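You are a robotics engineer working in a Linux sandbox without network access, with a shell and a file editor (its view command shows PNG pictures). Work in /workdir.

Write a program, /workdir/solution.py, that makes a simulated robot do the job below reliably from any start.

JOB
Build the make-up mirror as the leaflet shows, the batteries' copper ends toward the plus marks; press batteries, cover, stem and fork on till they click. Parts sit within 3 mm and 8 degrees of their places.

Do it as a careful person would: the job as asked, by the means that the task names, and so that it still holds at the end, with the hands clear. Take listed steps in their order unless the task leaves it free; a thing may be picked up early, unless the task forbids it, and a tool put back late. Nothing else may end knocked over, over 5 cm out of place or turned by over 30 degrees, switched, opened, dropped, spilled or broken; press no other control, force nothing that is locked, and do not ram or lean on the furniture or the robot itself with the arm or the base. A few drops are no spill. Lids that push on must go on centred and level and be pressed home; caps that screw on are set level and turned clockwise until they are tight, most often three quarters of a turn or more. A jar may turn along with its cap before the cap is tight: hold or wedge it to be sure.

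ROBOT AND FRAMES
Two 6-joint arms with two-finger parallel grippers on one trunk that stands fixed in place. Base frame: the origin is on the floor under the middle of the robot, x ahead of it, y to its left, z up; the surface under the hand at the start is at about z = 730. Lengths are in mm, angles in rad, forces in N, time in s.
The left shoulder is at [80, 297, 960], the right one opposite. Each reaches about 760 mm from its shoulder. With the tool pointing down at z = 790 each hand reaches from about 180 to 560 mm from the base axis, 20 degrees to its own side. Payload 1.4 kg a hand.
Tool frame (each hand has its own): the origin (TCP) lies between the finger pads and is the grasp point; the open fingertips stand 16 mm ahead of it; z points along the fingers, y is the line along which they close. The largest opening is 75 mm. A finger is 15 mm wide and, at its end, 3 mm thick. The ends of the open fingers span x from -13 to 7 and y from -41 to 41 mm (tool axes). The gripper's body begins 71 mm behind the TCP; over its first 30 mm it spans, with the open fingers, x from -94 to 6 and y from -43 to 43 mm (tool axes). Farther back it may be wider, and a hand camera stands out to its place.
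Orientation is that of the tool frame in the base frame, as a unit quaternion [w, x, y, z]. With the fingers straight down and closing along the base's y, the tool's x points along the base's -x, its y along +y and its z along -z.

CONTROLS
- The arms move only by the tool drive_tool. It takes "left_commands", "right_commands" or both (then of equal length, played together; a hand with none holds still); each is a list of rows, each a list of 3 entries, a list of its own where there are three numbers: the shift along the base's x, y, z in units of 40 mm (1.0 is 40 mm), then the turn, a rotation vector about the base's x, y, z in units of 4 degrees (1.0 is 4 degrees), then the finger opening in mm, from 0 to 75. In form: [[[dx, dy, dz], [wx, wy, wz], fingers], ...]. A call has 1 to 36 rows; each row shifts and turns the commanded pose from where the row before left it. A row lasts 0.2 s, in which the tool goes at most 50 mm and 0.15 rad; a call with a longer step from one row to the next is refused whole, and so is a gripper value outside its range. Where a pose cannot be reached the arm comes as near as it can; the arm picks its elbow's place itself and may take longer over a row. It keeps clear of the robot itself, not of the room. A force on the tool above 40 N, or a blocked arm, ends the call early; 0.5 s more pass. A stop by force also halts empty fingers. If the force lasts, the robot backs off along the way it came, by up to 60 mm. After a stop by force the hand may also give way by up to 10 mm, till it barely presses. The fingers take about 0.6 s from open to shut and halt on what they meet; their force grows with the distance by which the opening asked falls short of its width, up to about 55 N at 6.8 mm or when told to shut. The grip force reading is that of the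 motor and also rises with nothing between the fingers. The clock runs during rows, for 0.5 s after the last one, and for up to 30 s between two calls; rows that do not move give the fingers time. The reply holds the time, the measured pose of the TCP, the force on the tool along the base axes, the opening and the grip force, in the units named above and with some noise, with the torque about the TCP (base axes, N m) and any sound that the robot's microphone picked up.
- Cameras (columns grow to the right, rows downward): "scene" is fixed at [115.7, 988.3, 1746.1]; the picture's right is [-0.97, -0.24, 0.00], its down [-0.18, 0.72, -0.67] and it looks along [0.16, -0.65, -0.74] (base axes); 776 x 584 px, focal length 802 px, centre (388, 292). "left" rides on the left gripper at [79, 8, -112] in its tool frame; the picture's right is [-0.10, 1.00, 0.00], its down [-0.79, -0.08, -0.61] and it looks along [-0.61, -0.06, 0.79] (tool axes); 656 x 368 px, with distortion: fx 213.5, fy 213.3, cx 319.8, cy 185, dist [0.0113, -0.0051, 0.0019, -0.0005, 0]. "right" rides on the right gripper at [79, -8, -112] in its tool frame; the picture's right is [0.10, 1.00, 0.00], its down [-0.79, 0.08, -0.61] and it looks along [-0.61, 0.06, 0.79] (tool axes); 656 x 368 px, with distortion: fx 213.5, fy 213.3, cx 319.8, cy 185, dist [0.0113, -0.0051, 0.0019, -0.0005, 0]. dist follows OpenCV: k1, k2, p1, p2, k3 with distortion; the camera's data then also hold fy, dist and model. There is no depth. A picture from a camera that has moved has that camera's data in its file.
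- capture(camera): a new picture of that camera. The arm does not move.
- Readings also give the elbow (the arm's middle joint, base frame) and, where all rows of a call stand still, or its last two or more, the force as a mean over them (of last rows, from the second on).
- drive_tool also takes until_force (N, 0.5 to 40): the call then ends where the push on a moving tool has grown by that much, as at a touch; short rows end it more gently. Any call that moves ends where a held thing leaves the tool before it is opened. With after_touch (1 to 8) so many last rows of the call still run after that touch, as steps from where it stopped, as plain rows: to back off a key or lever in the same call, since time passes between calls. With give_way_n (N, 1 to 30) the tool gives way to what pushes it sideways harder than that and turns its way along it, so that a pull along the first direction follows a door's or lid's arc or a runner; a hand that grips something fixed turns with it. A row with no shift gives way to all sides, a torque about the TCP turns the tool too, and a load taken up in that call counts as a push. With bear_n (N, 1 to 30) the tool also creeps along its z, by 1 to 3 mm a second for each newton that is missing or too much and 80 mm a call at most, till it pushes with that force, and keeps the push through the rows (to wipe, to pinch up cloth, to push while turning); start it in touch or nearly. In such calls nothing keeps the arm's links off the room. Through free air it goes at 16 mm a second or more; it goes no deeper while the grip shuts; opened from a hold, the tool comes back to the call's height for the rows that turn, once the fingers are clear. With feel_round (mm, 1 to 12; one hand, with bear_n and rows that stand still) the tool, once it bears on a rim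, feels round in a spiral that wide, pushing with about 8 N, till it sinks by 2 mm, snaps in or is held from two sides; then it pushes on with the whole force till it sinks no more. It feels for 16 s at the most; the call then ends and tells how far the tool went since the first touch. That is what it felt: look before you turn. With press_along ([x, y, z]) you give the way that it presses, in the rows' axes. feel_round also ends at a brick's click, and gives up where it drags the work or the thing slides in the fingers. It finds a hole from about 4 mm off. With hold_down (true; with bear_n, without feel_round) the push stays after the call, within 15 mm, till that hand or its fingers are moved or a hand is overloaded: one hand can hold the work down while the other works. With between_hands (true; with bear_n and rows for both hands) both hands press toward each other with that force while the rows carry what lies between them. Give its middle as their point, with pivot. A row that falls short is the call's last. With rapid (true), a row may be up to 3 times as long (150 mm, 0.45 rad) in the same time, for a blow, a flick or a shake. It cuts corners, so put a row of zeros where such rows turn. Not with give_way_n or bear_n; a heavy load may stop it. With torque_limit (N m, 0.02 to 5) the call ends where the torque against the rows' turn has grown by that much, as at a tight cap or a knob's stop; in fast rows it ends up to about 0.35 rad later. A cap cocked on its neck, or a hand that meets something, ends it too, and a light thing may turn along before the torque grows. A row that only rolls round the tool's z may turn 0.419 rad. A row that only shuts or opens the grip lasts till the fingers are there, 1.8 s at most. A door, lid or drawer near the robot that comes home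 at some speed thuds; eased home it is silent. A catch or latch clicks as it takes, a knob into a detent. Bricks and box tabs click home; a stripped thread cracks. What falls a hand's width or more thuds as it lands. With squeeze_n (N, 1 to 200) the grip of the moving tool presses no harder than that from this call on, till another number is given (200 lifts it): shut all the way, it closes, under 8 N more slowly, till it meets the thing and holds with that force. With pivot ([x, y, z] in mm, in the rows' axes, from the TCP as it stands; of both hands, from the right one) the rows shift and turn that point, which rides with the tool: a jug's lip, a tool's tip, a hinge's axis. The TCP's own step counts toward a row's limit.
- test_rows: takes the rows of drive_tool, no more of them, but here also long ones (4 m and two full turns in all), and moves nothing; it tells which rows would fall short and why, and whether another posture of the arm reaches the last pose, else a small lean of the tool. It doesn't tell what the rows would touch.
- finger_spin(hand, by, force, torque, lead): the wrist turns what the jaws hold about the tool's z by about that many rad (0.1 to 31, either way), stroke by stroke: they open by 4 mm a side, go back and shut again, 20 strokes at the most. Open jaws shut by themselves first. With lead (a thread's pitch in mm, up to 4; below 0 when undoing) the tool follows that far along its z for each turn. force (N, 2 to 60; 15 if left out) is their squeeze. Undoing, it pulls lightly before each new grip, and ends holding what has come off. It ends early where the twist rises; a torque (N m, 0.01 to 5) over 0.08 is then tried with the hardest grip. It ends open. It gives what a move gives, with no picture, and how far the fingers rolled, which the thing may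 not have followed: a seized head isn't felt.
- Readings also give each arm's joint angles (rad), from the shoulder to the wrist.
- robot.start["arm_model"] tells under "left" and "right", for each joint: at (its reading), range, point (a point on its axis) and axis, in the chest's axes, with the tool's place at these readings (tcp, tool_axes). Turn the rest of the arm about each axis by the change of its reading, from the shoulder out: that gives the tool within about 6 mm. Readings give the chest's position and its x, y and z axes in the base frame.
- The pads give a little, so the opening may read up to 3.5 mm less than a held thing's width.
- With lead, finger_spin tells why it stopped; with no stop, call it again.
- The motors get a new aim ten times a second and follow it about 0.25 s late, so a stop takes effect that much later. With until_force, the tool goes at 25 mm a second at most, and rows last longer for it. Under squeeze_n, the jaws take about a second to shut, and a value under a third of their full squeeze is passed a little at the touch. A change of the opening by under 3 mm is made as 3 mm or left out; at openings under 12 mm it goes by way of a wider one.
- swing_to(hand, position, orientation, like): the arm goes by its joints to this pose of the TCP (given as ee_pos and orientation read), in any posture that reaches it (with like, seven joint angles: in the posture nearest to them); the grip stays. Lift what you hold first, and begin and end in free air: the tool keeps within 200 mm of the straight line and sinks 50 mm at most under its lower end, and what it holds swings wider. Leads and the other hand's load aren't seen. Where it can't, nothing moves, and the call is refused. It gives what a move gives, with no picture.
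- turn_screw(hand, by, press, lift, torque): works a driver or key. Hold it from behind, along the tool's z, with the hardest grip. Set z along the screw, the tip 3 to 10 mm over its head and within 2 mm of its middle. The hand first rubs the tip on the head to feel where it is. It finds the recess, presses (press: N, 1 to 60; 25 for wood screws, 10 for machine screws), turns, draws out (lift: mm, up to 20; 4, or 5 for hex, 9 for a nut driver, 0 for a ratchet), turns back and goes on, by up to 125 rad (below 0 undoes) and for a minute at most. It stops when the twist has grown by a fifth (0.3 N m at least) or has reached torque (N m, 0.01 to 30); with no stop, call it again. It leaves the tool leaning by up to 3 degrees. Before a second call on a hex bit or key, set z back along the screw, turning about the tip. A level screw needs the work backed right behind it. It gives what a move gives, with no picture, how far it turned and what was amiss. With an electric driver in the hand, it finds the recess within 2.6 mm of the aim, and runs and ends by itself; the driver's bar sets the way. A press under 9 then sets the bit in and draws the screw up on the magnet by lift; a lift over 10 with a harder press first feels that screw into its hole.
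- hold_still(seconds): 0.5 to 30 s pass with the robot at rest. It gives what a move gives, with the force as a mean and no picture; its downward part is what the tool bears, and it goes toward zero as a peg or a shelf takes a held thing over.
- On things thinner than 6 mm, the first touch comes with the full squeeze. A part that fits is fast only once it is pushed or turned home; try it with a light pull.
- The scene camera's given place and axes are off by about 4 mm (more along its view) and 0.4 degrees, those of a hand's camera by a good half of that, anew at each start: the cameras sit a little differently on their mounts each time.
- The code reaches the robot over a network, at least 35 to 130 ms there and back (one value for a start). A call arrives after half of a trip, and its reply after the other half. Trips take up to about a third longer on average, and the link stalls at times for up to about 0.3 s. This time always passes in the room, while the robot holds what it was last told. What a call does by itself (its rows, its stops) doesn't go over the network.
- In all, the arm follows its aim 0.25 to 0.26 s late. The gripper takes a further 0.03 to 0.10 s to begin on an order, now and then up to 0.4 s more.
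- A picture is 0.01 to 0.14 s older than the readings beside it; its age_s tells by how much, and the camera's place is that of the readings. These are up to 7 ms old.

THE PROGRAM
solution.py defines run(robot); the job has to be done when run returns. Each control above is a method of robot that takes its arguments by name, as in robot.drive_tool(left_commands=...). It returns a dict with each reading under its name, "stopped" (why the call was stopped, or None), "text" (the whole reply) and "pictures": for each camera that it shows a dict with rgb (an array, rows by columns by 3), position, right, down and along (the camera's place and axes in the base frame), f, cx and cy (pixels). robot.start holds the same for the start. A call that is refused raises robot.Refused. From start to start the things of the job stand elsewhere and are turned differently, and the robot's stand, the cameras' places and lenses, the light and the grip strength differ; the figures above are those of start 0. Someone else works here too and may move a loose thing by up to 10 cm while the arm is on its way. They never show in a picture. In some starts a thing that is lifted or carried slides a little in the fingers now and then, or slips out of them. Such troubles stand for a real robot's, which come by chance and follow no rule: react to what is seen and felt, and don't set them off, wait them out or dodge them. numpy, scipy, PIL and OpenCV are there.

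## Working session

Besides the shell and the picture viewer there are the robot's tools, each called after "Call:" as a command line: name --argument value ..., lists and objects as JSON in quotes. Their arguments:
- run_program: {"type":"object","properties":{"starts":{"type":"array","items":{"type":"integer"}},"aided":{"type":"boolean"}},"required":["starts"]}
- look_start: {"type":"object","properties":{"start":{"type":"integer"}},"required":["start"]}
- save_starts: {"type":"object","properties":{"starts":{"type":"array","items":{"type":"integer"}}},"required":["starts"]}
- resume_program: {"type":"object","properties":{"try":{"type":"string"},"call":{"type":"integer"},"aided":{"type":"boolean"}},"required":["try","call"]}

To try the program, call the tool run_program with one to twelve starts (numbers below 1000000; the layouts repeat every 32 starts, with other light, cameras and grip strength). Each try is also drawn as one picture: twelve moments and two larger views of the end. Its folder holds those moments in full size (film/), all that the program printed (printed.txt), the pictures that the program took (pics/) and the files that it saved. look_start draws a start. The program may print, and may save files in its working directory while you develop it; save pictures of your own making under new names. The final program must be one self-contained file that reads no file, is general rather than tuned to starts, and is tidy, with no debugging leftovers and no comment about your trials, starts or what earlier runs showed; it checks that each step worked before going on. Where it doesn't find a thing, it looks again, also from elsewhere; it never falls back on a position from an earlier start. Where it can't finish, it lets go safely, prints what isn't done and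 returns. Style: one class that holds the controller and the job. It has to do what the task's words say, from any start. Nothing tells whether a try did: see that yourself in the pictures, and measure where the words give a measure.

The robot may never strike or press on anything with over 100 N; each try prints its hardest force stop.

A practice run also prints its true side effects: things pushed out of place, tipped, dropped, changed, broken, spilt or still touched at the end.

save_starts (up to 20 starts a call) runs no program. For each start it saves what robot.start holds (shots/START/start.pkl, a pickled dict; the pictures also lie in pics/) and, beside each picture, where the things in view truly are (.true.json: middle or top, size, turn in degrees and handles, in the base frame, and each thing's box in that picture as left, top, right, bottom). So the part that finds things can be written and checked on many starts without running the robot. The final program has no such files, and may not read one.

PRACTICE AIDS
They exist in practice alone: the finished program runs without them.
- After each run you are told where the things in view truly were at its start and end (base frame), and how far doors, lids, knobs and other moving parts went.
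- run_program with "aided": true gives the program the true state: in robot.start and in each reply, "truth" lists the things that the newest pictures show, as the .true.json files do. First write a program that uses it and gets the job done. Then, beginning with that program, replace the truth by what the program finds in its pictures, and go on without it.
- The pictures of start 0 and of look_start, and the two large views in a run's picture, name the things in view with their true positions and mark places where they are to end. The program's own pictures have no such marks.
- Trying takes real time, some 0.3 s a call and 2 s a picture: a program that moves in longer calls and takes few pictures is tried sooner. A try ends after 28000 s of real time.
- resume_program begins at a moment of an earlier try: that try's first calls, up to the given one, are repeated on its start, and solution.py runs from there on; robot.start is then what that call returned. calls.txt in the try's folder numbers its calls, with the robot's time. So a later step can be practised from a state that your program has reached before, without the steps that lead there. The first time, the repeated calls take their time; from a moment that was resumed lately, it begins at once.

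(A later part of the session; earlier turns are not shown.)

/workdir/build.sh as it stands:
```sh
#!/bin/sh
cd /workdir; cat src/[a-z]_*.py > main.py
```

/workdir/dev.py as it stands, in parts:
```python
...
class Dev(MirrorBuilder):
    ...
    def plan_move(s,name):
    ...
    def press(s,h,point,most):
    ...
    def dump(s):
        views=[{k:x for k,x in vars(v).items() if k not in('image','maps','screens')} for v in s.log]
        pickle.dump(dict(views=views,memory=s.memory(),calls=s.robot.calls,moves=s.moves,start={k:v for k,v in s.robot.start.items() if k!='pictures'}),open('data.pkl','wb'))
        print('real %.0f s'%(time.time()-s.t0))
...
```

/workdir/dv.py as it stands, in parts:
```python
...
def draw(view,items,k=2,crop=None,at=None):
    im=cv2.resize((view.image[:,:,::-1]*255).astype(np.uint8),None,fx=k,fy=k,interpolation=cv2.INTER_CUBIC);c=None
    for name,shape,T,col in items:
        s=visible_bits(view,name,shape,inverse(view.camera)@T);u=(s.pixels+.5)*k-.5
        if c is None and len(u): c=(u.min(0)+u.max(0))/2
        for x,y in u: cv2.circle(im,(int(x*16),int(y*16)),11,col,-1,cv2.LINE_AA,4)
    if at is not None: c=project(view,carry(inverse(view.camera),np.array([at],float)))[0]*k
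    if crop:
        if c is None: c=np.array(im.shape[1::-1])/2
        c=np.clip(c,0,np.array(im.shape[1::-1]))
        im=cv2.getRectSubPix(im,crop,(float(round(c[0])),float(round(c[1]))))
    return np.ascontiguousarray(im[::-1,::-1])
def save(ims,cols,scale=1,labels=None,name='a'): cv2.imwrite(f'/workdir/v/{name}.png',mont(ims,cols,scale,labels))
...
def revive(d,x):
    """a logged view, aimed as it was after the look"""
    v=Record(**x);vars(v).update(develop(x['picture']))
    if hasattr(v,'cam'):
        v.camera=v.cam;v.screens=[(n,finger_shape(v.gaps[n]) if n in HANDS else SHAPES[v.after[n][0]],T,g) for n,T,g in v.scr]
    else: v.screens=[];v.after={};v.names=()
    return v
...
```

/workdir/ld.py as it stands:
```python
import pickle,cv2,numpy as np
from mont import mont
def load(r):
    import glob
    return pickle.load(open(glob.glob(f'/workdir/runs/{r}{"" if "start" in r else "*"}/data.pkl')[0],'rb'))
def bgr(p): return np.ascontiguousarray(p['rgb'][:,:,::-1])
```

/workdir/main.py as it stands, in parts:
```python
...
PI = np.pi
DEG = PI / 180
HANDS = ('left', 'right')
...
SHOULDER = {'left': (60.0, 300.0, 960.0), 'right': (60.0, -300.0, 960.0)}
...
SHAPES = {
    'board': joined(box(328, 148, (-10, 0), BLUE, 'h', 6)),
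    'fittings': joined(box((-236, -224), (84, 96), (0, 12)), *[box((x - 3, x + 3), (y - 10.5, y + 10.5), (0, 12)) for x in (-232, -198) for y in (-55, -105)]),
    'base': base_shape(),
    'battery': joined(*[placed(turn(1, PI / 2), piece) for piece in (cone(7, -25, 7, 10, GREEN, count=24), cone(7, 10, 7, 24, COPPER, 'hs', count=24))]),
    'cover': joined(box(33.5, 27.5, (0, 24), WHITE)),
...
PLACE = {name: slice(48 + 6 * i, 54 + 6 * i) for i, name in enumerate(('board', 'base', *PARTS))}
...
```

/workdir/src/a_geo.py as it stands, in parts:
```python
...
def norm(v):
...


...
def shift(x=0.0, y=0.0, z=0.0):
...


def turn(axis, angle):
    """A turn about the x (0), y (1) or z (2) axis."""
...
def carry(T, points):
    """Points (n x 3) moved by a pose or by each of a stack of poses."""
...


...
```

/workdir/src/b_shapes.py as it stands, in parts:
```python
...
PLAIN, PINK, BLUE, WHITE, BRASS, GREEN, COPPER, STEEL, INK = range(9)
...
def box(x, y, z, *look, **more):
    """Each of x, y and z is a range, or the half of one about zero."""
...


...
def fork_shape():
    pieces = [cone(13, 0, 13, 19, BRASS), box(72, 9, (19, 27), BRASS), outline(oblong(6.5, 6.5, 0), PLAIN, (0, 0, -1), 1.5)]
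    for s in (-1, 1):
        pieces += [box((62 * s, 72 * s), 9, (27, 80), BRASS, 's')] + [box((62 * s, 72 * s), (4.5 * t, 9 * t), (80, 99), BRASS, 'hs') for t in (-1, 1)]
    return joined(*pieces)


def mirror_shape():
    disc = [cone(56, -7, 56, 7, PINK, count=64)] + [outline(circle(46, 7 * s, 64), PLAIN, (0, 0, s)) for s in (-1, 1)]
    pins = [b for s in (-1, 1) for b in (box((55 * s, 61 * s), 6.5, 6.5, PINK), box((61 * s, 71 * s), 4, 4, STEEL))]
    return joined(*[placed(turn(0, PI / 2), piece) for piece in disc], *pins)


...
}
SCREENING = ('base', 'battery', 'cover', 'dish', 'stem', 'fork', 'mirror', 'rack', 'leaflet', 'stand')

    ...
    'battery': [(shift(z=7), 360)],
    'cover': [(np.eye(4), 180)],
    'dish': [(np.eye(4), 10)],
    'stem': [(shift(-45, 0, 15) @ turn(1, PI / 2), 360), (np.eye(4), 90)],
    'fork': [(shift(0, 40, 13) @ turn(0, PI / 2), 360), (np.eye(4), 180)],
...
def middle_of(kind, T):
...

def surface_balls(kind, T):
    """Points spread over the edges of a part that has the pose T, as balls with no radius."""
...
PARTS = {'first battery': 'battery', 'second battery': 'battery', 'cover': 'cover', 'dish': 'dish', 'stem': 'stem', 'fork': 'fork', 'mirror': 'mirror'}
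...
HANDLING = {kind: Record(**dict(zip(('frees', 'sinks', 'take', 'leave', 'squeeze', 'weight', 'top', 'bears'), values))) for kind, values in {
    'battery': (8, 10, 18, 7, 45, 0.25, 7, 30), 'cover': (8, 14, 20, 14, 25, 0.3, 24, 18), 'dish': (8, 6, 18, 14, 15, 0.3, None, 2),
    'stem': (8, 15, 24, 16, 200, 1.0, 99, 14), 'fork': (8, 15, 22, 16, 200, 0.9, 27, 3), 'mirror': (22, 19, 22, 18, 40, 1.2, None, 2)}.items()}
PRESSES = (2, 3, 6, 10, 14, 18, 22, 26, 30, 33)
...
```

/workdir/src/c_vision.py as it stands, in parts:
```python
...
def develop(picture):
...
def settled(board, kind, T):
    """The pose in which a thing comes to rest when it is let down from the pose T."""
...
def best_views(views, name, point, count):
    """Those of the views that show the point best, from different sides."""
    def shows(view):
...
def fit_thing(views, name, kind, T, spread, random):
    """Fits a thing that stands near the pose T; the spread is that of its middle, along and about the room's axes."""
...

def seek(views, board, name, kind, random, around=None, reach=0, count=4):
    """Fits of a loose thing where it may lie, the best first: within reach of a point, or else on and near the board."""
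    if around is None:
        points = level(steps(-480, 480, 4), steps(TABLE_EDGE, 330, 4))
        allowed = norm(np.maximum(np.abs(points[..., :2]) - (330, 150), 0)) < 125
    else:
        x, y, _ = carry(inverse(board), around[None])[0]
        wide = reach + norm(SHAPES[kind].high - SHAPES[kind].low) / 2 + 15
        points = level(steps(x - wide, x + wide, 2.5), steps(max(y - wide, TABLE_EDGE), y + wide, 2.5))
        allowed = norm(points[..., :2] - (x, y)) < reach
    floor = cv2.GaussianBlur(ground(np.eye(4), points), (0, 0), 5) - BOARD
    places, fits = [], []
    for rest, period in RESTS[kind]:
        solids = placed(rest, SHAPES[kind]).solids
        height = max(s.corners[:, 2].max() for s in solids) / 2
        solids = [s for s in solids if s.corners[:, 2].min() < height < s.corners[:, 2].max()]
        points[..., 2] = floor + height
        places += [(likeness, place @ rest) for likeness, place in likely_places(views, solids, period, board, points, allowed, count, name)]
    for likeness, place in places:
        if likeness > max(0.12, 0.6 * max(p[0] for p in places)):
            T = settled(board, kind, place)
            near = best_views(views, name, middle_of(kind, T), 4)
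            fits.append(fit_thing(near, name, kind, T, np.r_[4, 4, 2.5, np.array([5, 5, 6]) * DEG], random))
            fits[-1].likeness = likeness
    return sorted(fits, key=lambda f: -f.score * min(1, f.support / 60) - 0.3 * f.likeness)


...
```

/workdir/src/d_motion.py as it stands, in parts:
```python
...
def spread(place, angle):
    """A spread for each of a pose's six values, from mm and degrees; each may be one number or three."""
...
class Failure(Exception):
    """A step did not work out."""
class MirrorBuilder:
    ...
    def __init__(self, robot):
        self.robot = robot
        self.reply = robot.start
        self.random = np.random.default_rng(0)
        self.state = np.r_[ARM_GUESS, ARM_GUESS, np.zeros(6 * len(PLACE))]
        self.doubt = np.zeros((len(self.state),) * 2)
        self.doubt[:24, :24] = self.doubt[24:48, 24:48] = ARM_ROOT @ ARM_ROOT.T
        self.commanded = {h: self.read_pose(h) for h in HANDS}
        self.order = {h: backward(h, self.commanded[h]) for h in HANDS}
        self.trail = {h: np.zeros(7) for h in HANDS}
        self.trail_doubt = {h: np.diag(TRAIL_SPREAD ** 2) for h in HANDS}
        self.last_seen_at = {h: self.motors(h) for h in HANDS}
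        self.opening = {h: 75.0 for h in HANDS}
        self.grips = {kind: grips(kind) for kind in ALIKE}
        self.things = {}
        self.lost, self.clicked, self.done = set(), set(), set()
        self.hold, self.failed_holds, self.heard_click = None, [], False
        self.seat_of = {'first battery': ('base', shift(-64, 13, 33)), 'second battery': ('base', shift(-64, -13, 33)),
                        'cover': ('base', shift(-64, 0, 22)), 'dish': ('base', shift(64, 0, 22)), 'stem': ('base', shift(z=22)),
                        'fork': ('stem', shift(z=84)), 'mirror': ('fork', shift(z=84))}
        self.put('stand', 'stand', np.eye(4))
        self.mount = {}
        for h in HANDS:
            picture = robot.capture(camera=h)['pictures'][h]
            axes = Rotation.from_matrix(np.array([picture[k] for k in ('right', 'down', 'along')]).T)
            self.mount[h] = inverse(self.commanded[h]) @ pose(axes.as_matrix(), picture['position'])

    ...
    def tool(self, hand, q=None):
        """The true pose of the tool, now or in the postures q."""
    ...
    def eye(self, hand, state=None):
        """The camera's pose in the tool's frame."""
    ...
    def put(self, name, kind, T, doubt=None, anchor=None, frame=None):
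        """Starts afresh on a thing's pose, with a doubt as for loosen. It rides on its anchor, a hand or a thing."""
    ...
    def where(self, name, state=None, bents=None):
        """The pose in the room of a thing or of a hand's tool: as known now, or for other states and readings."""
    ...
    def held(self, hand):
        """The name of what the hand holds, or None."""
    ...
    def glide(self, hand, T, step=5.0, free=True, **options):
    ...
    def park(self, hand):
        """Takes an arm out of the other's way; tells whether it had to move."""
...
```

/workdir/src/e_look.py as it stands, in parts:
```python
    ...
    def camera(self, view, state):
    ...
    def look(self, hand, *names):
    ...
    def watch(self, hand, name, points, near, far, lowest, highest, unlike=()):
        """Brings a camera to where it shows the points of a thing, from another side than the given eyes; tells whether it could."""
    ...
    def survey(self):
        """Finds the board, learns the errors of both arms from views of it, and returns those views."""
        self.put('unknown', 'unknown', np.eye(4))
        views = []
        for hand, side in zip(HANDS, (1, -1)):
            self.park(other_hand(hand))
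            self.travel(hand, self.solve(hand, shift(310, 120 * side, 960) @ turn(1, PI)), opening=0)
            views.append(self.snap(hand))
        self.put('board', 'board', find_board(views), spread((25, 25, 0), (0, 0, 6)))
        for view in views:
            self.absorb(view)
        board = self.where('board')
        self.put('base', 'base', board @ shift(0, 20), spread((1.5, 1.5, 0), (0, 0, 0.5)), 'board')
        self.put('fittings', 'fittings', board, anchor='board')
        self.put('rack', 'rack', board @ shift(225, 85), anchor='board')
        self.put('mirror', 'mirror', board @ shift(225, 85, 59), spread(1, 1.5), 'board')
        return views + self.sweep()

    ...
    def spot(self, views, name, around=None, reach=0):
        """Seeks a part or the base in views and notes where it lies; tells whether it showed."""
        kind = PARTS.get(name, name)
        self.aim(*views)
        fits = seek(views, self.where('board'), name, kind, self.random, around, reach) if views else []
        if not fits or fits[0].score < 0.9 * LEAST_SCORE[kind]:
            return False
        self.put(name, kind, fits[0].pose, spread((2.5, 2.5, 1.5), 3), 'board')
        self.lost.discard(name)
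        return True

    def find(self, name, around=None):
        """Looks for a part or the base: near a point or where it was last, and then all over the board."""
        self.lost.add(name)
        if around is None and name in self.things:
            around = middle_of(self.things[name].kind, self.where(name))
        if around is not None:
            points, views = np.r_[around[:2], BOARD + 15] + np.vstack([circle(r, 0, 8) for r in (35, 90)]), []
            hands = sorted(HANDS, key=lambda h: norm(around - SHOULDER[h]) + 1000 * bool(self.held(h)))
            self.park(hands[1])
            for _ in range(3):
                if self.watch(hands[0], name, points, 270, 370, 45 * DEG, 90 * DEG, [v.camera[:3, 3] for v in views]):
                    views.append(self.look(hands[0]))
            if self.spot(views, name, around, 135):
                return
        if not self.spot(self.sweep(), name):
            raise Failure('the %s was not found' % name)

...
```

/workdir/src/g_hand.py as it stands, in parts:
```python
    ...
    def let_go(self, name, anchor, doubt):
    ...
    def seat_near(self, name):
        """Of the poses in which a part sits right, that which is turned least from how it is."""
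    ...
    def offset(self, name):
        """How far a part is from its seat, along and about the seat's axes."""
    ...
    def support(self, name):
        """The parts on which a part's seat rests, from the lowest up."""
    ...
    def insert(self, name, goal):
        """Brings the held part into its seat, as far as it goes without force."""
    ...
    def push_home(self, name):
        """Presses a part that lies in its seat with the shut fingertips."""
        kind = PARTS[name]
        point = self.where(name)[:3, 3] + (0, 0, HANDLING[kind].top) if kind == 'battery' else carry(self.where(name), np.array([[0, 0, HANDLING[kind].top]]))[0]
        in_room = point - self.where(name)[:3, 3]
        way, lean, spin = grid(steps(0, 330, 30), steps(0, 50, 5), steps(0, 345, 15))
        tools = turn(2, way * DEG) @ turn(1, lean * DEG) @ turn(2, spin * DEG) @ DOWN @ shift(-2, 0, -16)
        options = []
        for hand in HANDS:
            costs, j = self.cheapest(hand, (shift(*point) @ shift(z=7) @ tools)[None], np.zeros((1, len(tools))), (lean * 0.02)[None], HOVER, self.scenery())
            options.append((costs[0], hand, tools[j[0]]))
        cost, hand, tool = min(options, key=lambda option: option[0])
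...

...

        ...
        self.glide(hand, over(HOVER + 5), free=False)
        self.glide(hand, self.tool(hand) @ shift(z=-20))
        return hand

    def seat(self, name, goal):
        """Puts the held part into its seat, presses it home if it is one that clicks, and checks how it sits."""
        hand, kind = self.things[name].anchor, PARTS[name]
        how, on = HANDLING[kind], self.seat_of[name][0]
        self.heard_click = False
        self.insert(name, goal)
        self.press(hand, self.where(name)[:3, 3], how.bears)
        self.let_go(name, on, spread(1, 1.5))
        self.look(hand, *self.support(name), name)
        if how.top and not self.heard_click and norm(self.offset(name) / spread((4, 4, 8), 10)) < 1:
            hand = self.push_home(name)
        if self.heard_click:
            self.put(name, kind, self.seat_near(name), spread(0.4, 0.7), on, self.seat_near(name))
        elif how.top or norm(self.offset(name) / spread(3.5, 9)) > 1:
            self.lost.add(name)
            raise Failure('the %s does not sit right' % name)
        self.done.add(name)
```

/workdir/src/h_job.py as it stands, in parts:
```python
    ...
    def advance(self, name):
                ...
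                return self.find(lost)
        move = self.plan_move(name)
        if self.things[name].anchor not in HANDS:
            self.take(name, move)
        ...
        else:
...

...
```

View /workdir/v/a.png

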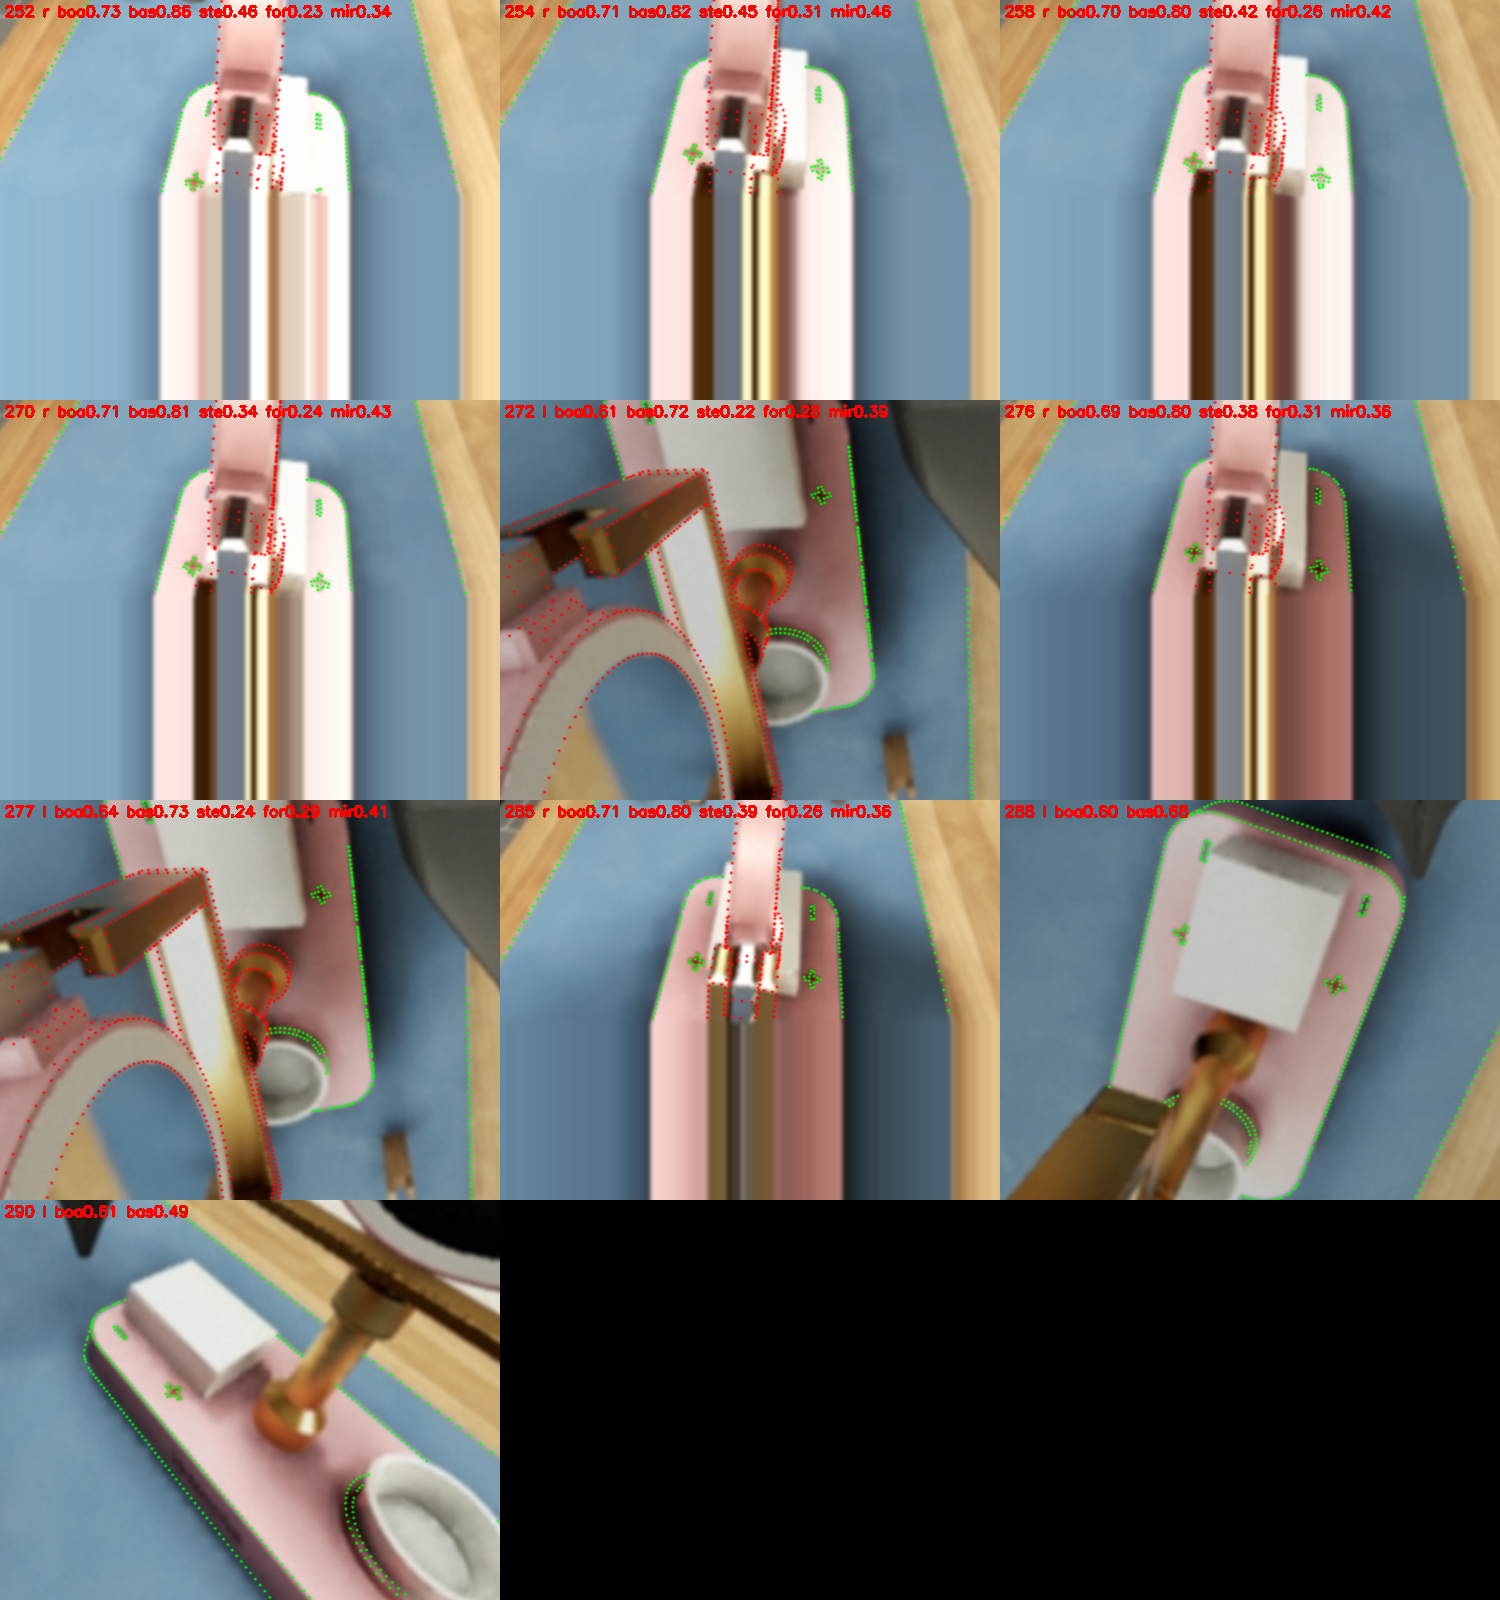

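```bash
cd /workdir && cat > zoom.py <<'EOF'
"""zoom.py run k plain|model  call:name:x,y,z ..."""
from dv import *
import sys
d=load(sys.argv[1]);k=float(sys.argv[2]);ims=[];lab=[]
for a in sys.argv[4:]:
    c,n,p=a.split(':');x=[x for x in d['views'] if x['call']==int(c)][0];v=revive(d,x)
    at=carry(v.after[n][1],np.array([eval(p)],float))[0]
    items=[(m,SHAPES[v.after[m][0]],v.after[m][1],(0,0,255) if m==n else (0,255,0)) for m in v.after if m in PLACE or m in('rack','fittings')]
    ims.append(draw(v,items if sys.argv[3]=='model' else [],k,(500,440),at));lab.append(a)
save(ims,3,1,lab)
EOF
python3 -c "
from dv import *
print([(x['call'],x['hand'][0],x['names']) for x in load('024')['views']])"; python3 zoom.py 024 5 plain 272:mirror:64,0,-10 272:mirror:-64,0,-10 258:mirror:-50,0,10 258:mirror:50,0,10 241:mirror:60,0,0 241:mirror:-60,0,0
```

```text
[(128, 'l', ('stem',)), (130, 'l', ('stem',)), (134, 'l', ('stem',)), (137, 'l', ('stem',)), (139, 'l', ('stem',)), (141, 'r', ('stem',)), (147, 'l', ('stem',)), (148, 'r', ('stem',)), (152, 'l', ('stem',)), (153, 'r', ('stem',)), (157, 'l', ('stem',)), (158, 'r', ('stem',)), (170, 'l', ('stem',)), (172, 'l', ('fork',)), (176, 'l', ('fork',)), (180, 'l', ('fork',)), (182, 'l', ('stem', 'fork')), (184, 'l', ('stem', 'fork')), (187, 'r', ('stem', 'fork')), (201, 'l', ('stem', 'fork')), (202, 'r', ('stem', 'fork')), (215, 'l', ('stem', 'fork')), (218, 'l', ('stem', 'fork')), (241, 'r', ('mirror',)), (245, 'r', ('mirror',)), (249, 'r', ('mirror',)), (252, 'r', ('stem', 'fork', 'mirror')), (254, 'r', ('stem', 'fork', 'mirror')), (258, 'r', ('stem', 'fork', 'mirror')), (270, 'r', ('stem', 'fork', 'mirror')), (272, 'l', ('stem', 'fork', 'mirror')), (276, 'r', ('stem', 'fork', 'mirror')), (277, 'l', ('stem', 'fork', 'mirror')),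 (285, 'r', ('stem', 'fork', 'mirror')), (288, 'l', ()), (290, 'l', ()), (292, 'l', ())]
```

View /workdir/v/a.png

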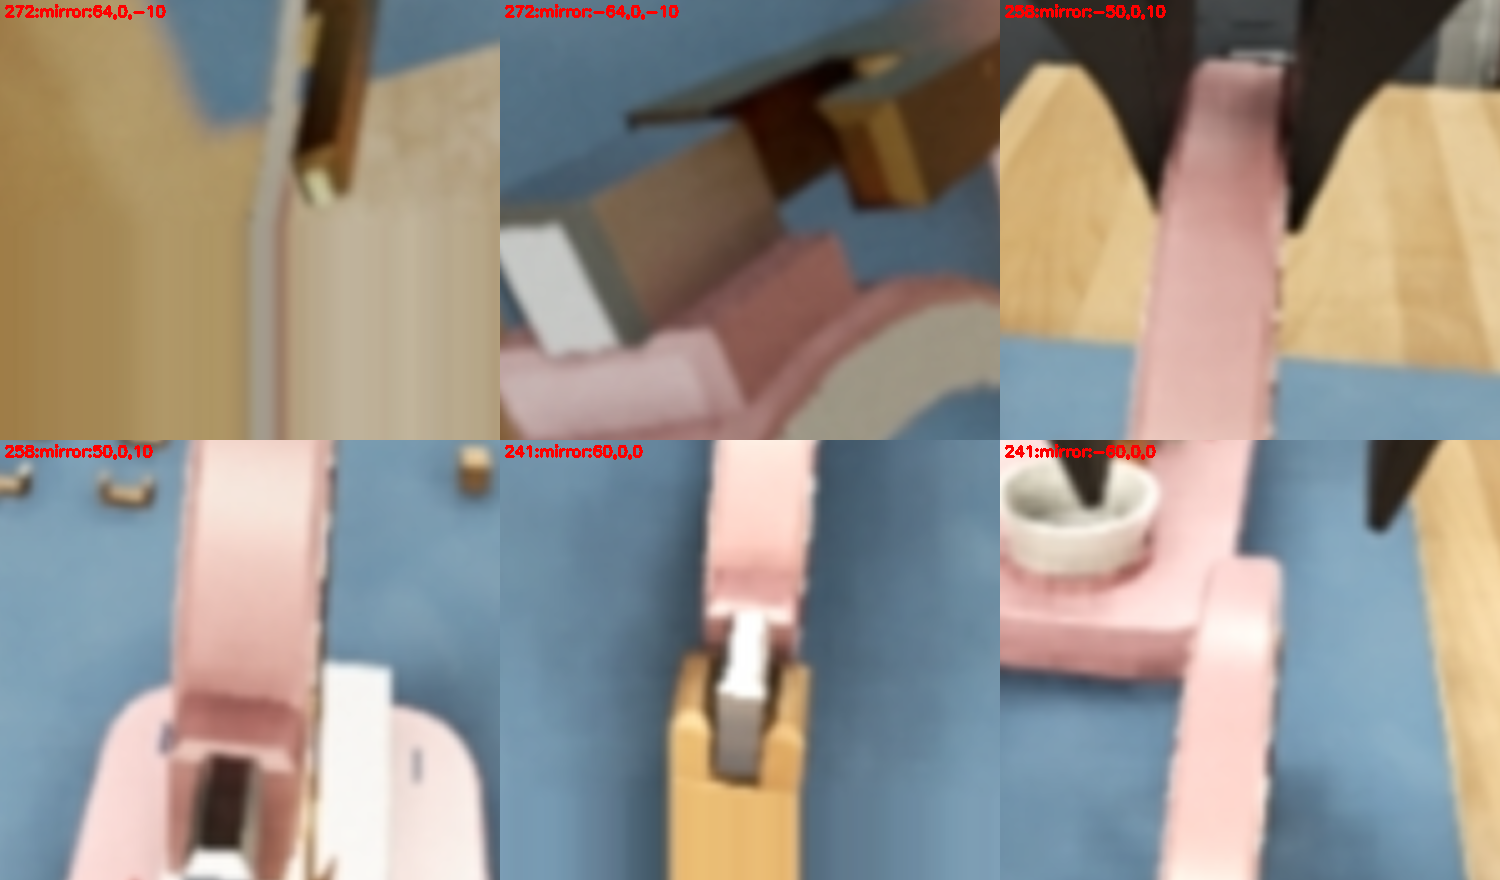

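```bash
cd /workdir
python3 - <<'EOF'
p='src/b_shapes.py';t=open(p).read()
t=t.replace("(4.5 * t, 9 * t), (80, 99), BRASS","(3.5 * t, 9 * t), (80, 100), BRASS")
t=t.replace("box((55 * s, 61 * s), 6.5, 6.5, PINK), box((61 * s, 71 * s), 4, 4, STEEL)","box((54 * s, 61 * s), 7, 10, PINK), box((61 * s, 71 * s), 3, 8, STEEL)")
t=t.replace("'mirror': (22, 19,","'mirror': (22, 20,")
t=t.replace("""(np.eye(4), 180)],
}""","""(np.eye(4), 180)],
    'mirror': [(shift(z=7) @ turn(0, PI / 2), 180)],
}""")
open(p,'w').write(t)
p='src/d_motion.py';t=open(p).read()
t=t.replace("'mirror': ('fork', shift(z=84))","'mirror': ('fork', shift(z=88))")
t=t.replace("self.lost, self.clicked, self.done = set(), set(), set()","self.lost, self.stuck, self.done = set(), set(), set()")
open(p,'w').write(t)

p='src/e_look.py';t=open(p).read()
t=t.replace('''        fits = seek(views, self.where('board'), name, kind, self.random, around, reach) if views else []
''','''        board = self.where('board')
        known = [board @ RACK @ shift(z=59)] * (name == 'mirror') + ([self.seat_near(name)] if name in self.stuck else [])
        fits = seek(views, board, name, kind, self.random, around, reach, known) if views else []
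''')
t=t.replace("board @ shift(225, 85), anchor","board @ RACK, anchor").replace("board @ shift(225, 85, 59)","board @ RACK @ shift(z=59)")
t=t.replace('''    def find(self, name, around=None):''','''    def nearer_hand(self, point):
        """The hand that is best placed to look at a point; the other is taken out of its way."""
        near, far = sorted(HANDS, key=lambda h: norm(point - SHOULDER[h]) + 1000 * bool(self.held(h)))
        self.park(far)
        return near

    def inspect(self, name, *others):
        """Takes two close looks at a part from different sides; tells whether one of them showed it."""
        points, views = surface_balls(PARTS[name], self.where(name))[:, :3], []
        hand = self.nearer_hand(points.mean(0))
        for _ in range(2):
            if self.watch(hand, name, points[::1 + len(points) // 30], 160, 280, 20 * DEG, 70 * DEG, [v.camera[:3, 3] for v in views]):
                views.append(self.look(hand, *others, name))
        return any(view.shows[name] for view in views)

    def find(self, name, around=None):''')
t=t.replace('''            hands = sorted(HANDS, key=lambda h: norm(around - SHOULDER[h]) + 1000 * bool(self.held(h)))
            self.park(hands[1])
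''','''            hand = self.nearer_hand(around)
''').replace("hands[0]","hand")
open(p,'w').write(t)
p='src/c_vision.py';t=open(p).read()
t=t.replace("around=None, reach=0, count=4):\n    \"\"\"Fits of a loose thing where it may lie, the best first: within reach of a point, or else on and near the board.\"\"\"",
"around=None, reach=0, known=(), count=4):\n    \"\"\"Fits of a loose thing, the best first: at the known poses, and within reach of a point or else on and near the board.\"\"\"")
a=t.index("    for likeness, place in places:");b=t.index("    return sorted(fits")
t=t[:a]+'''    most = max(likeness for likeness, _ in places)
    places = [(likeness, settled(board, kind, T)) for likeness, T in places if likeness > max(0.12, 0.6 * most)]
    for likeness, T in places + [(most, T) for T in known]:
        fits.append(fit_thing(best_views(views, name, middle_of(kind, T), 4), name, kind, T, np.r_[4, 4, 2.5, np.array([5, 5, 6]) * DEG], random))
        fits[-1].likeness = likeness
'''+t[b:]
open(p,'w').write(t)
p='src/b_shapes.py';t=open(p).read()
t=t.replace("SCREENING = (","RACK = shift(225, 85)  # on the board\nSCREENING = (");open(p,'w').write(t)

p='src/g_hand.py';t=open(p).read()
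a=t.index("    def seat(self")
t=t[:a]+'''    def seat(self, name, goal):
        """Puts the held part into its seat and presses on it as hard as the hold bears."""
        hand = self.things[name].anchor
        self.heard_click = False
        self.insert(name, goal)
        self.press(hand, self.where(name)[:3, 3], HANDLING[PARTS[name]].bears)
        self.stuck.discard(name)
        self.let_go(name, self.seat_of[name][0], spread(1, 1.5))
        self.look(hand, *self.support(name), name)

    def finish(self, name):
        """Presses a part that lies in its seat until it has clicked or, if it is not one that clicks, checks how it sits."""
        kind = PARTS[name]
        self.stuck.add(name)
        if HANDLING[kind].top:
            if not self.heard_click:
                self.push_home(name)
            if not self.heard_click:
                raise Failure('the %s does not click' % name)
            self.put(name, kind, self.seat_near(name), spread(0.4, 0.7), self.seat_of[name][0], self.seat_near(name))
        elif not self.inspect(name, *self.support(name)):
            self.lost.add(name)
            raise Failure('the %s is not where it was left' % name)
        elif norm(self.offset(name)[:3]) > 2.8 or norm(self.offset(name)[3:]) > 7.5 * DEG:
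            raise Failure('the %s does not sit right' % name)
        self.done.add(name)
'''
t=t.replace("        self.glide(hand, self.tool(hand) @ shift(z=-20))\n        return hand\n","        self.glide(hand, self.tool(hand) @ shift(z=-20))\n")
open(p,'w').write(t)
p='src/h_job.py';t=open(p).read()
t=t.replace('''        move = self.plan_move(name)
''','''        if self.things[name].anchor == self.seat_of[name][0] and name not in self.stuck:
            return self.finish(name)
        move = self.plan_move(name)
''')
open(p,'w').write(t)
t=open('dev.py').read()
t=t.replace("views=[{k:x for k,x in vars(v).items() if k not in('image','maps','screens')} for v in s.log]","views=[{k:x for k,x in vars(v).items() if k not in('image','maps','screens')} for v in s.log]\n        for v in views: v['picture']=dict(v['picture'],rgb=cv2.imencode('.jpg',np.asarray(v['picture']['rgb'],np.uint8),[cv2.IMWRITE_JPEG_QUALITY,99,cv2.IMWRITE_JPEG_SAMPLING_FACTOR,0x111111])[1].tobytes())")
open('dev.py','w').write(t)
t=open('dv.py').read()
t=t.replace("v=Record(**x);vars(v).update(develop(x['picture']))","v=Record(**x);p=x['picture']\n    if isinstance(p['rgb'],bytes): p=dict(p,rgb=cv2.imdecode(np.frombuffer(p['rgb'],np.uint8),1))\n    vars(v).update(develop(p))")
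t=t.replace("c=np.clip(c,0,np.array(im.shape[1::-1]))","c=np.clip(c,np.array(crop)/2,np.array(im.shape[1::-1])-np.array(crop)/2)")
open('dv.py','w').write(t)
EOF
./build.sh; python3 -c "import dev"
```

```text
(no output)
```

Call:
run_program --starts '[32,33,35,37]' --aided true

```text
start 32: the simulator could not run this start; take another

start 33: the simulator could not run this start; take another

start 35: the simulator could not run this start; take another

start 37: the simulator could not run this start; take another
```

```bash
cd /workdir && ls && wc -l src/*.py && cat solution.py && cat build.sh
```

```text
__pycache__
build.sh
cache
dev.py
dv.py
ld.py
main.py
mont.py
mv.py
o1.txt
o2.txt
old
pics
px.pkl
resume.txt
runs
s_job.py
shots
solution.py
src
start0
sv.py
t1.py
t10.py
t11.py
t12.py
t13.py
t2.py
t20.py
t21.py
t22.py
t3.py
t4.py
t5.py
t6.py
t7.py
t8.py
t9.py
tab.py
truth.pkl
v
zoom.py
  187 src/a_geo.py
  242 src/b_shapes.py
  337 src/c_vision.py
  309 src/d_motion.py
  198 src/e_look.py
  145 src/f_plan.py
  232 src/g_hand.py
   47 src/h_job.py
 1697 total
import sys; sys.path.insert(0,'/workdir')
import dev
def run(robot): dev.job(robot)
#!/bin/sh
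cd /workdir; cat src/[a-z]_*.py > main.py
```

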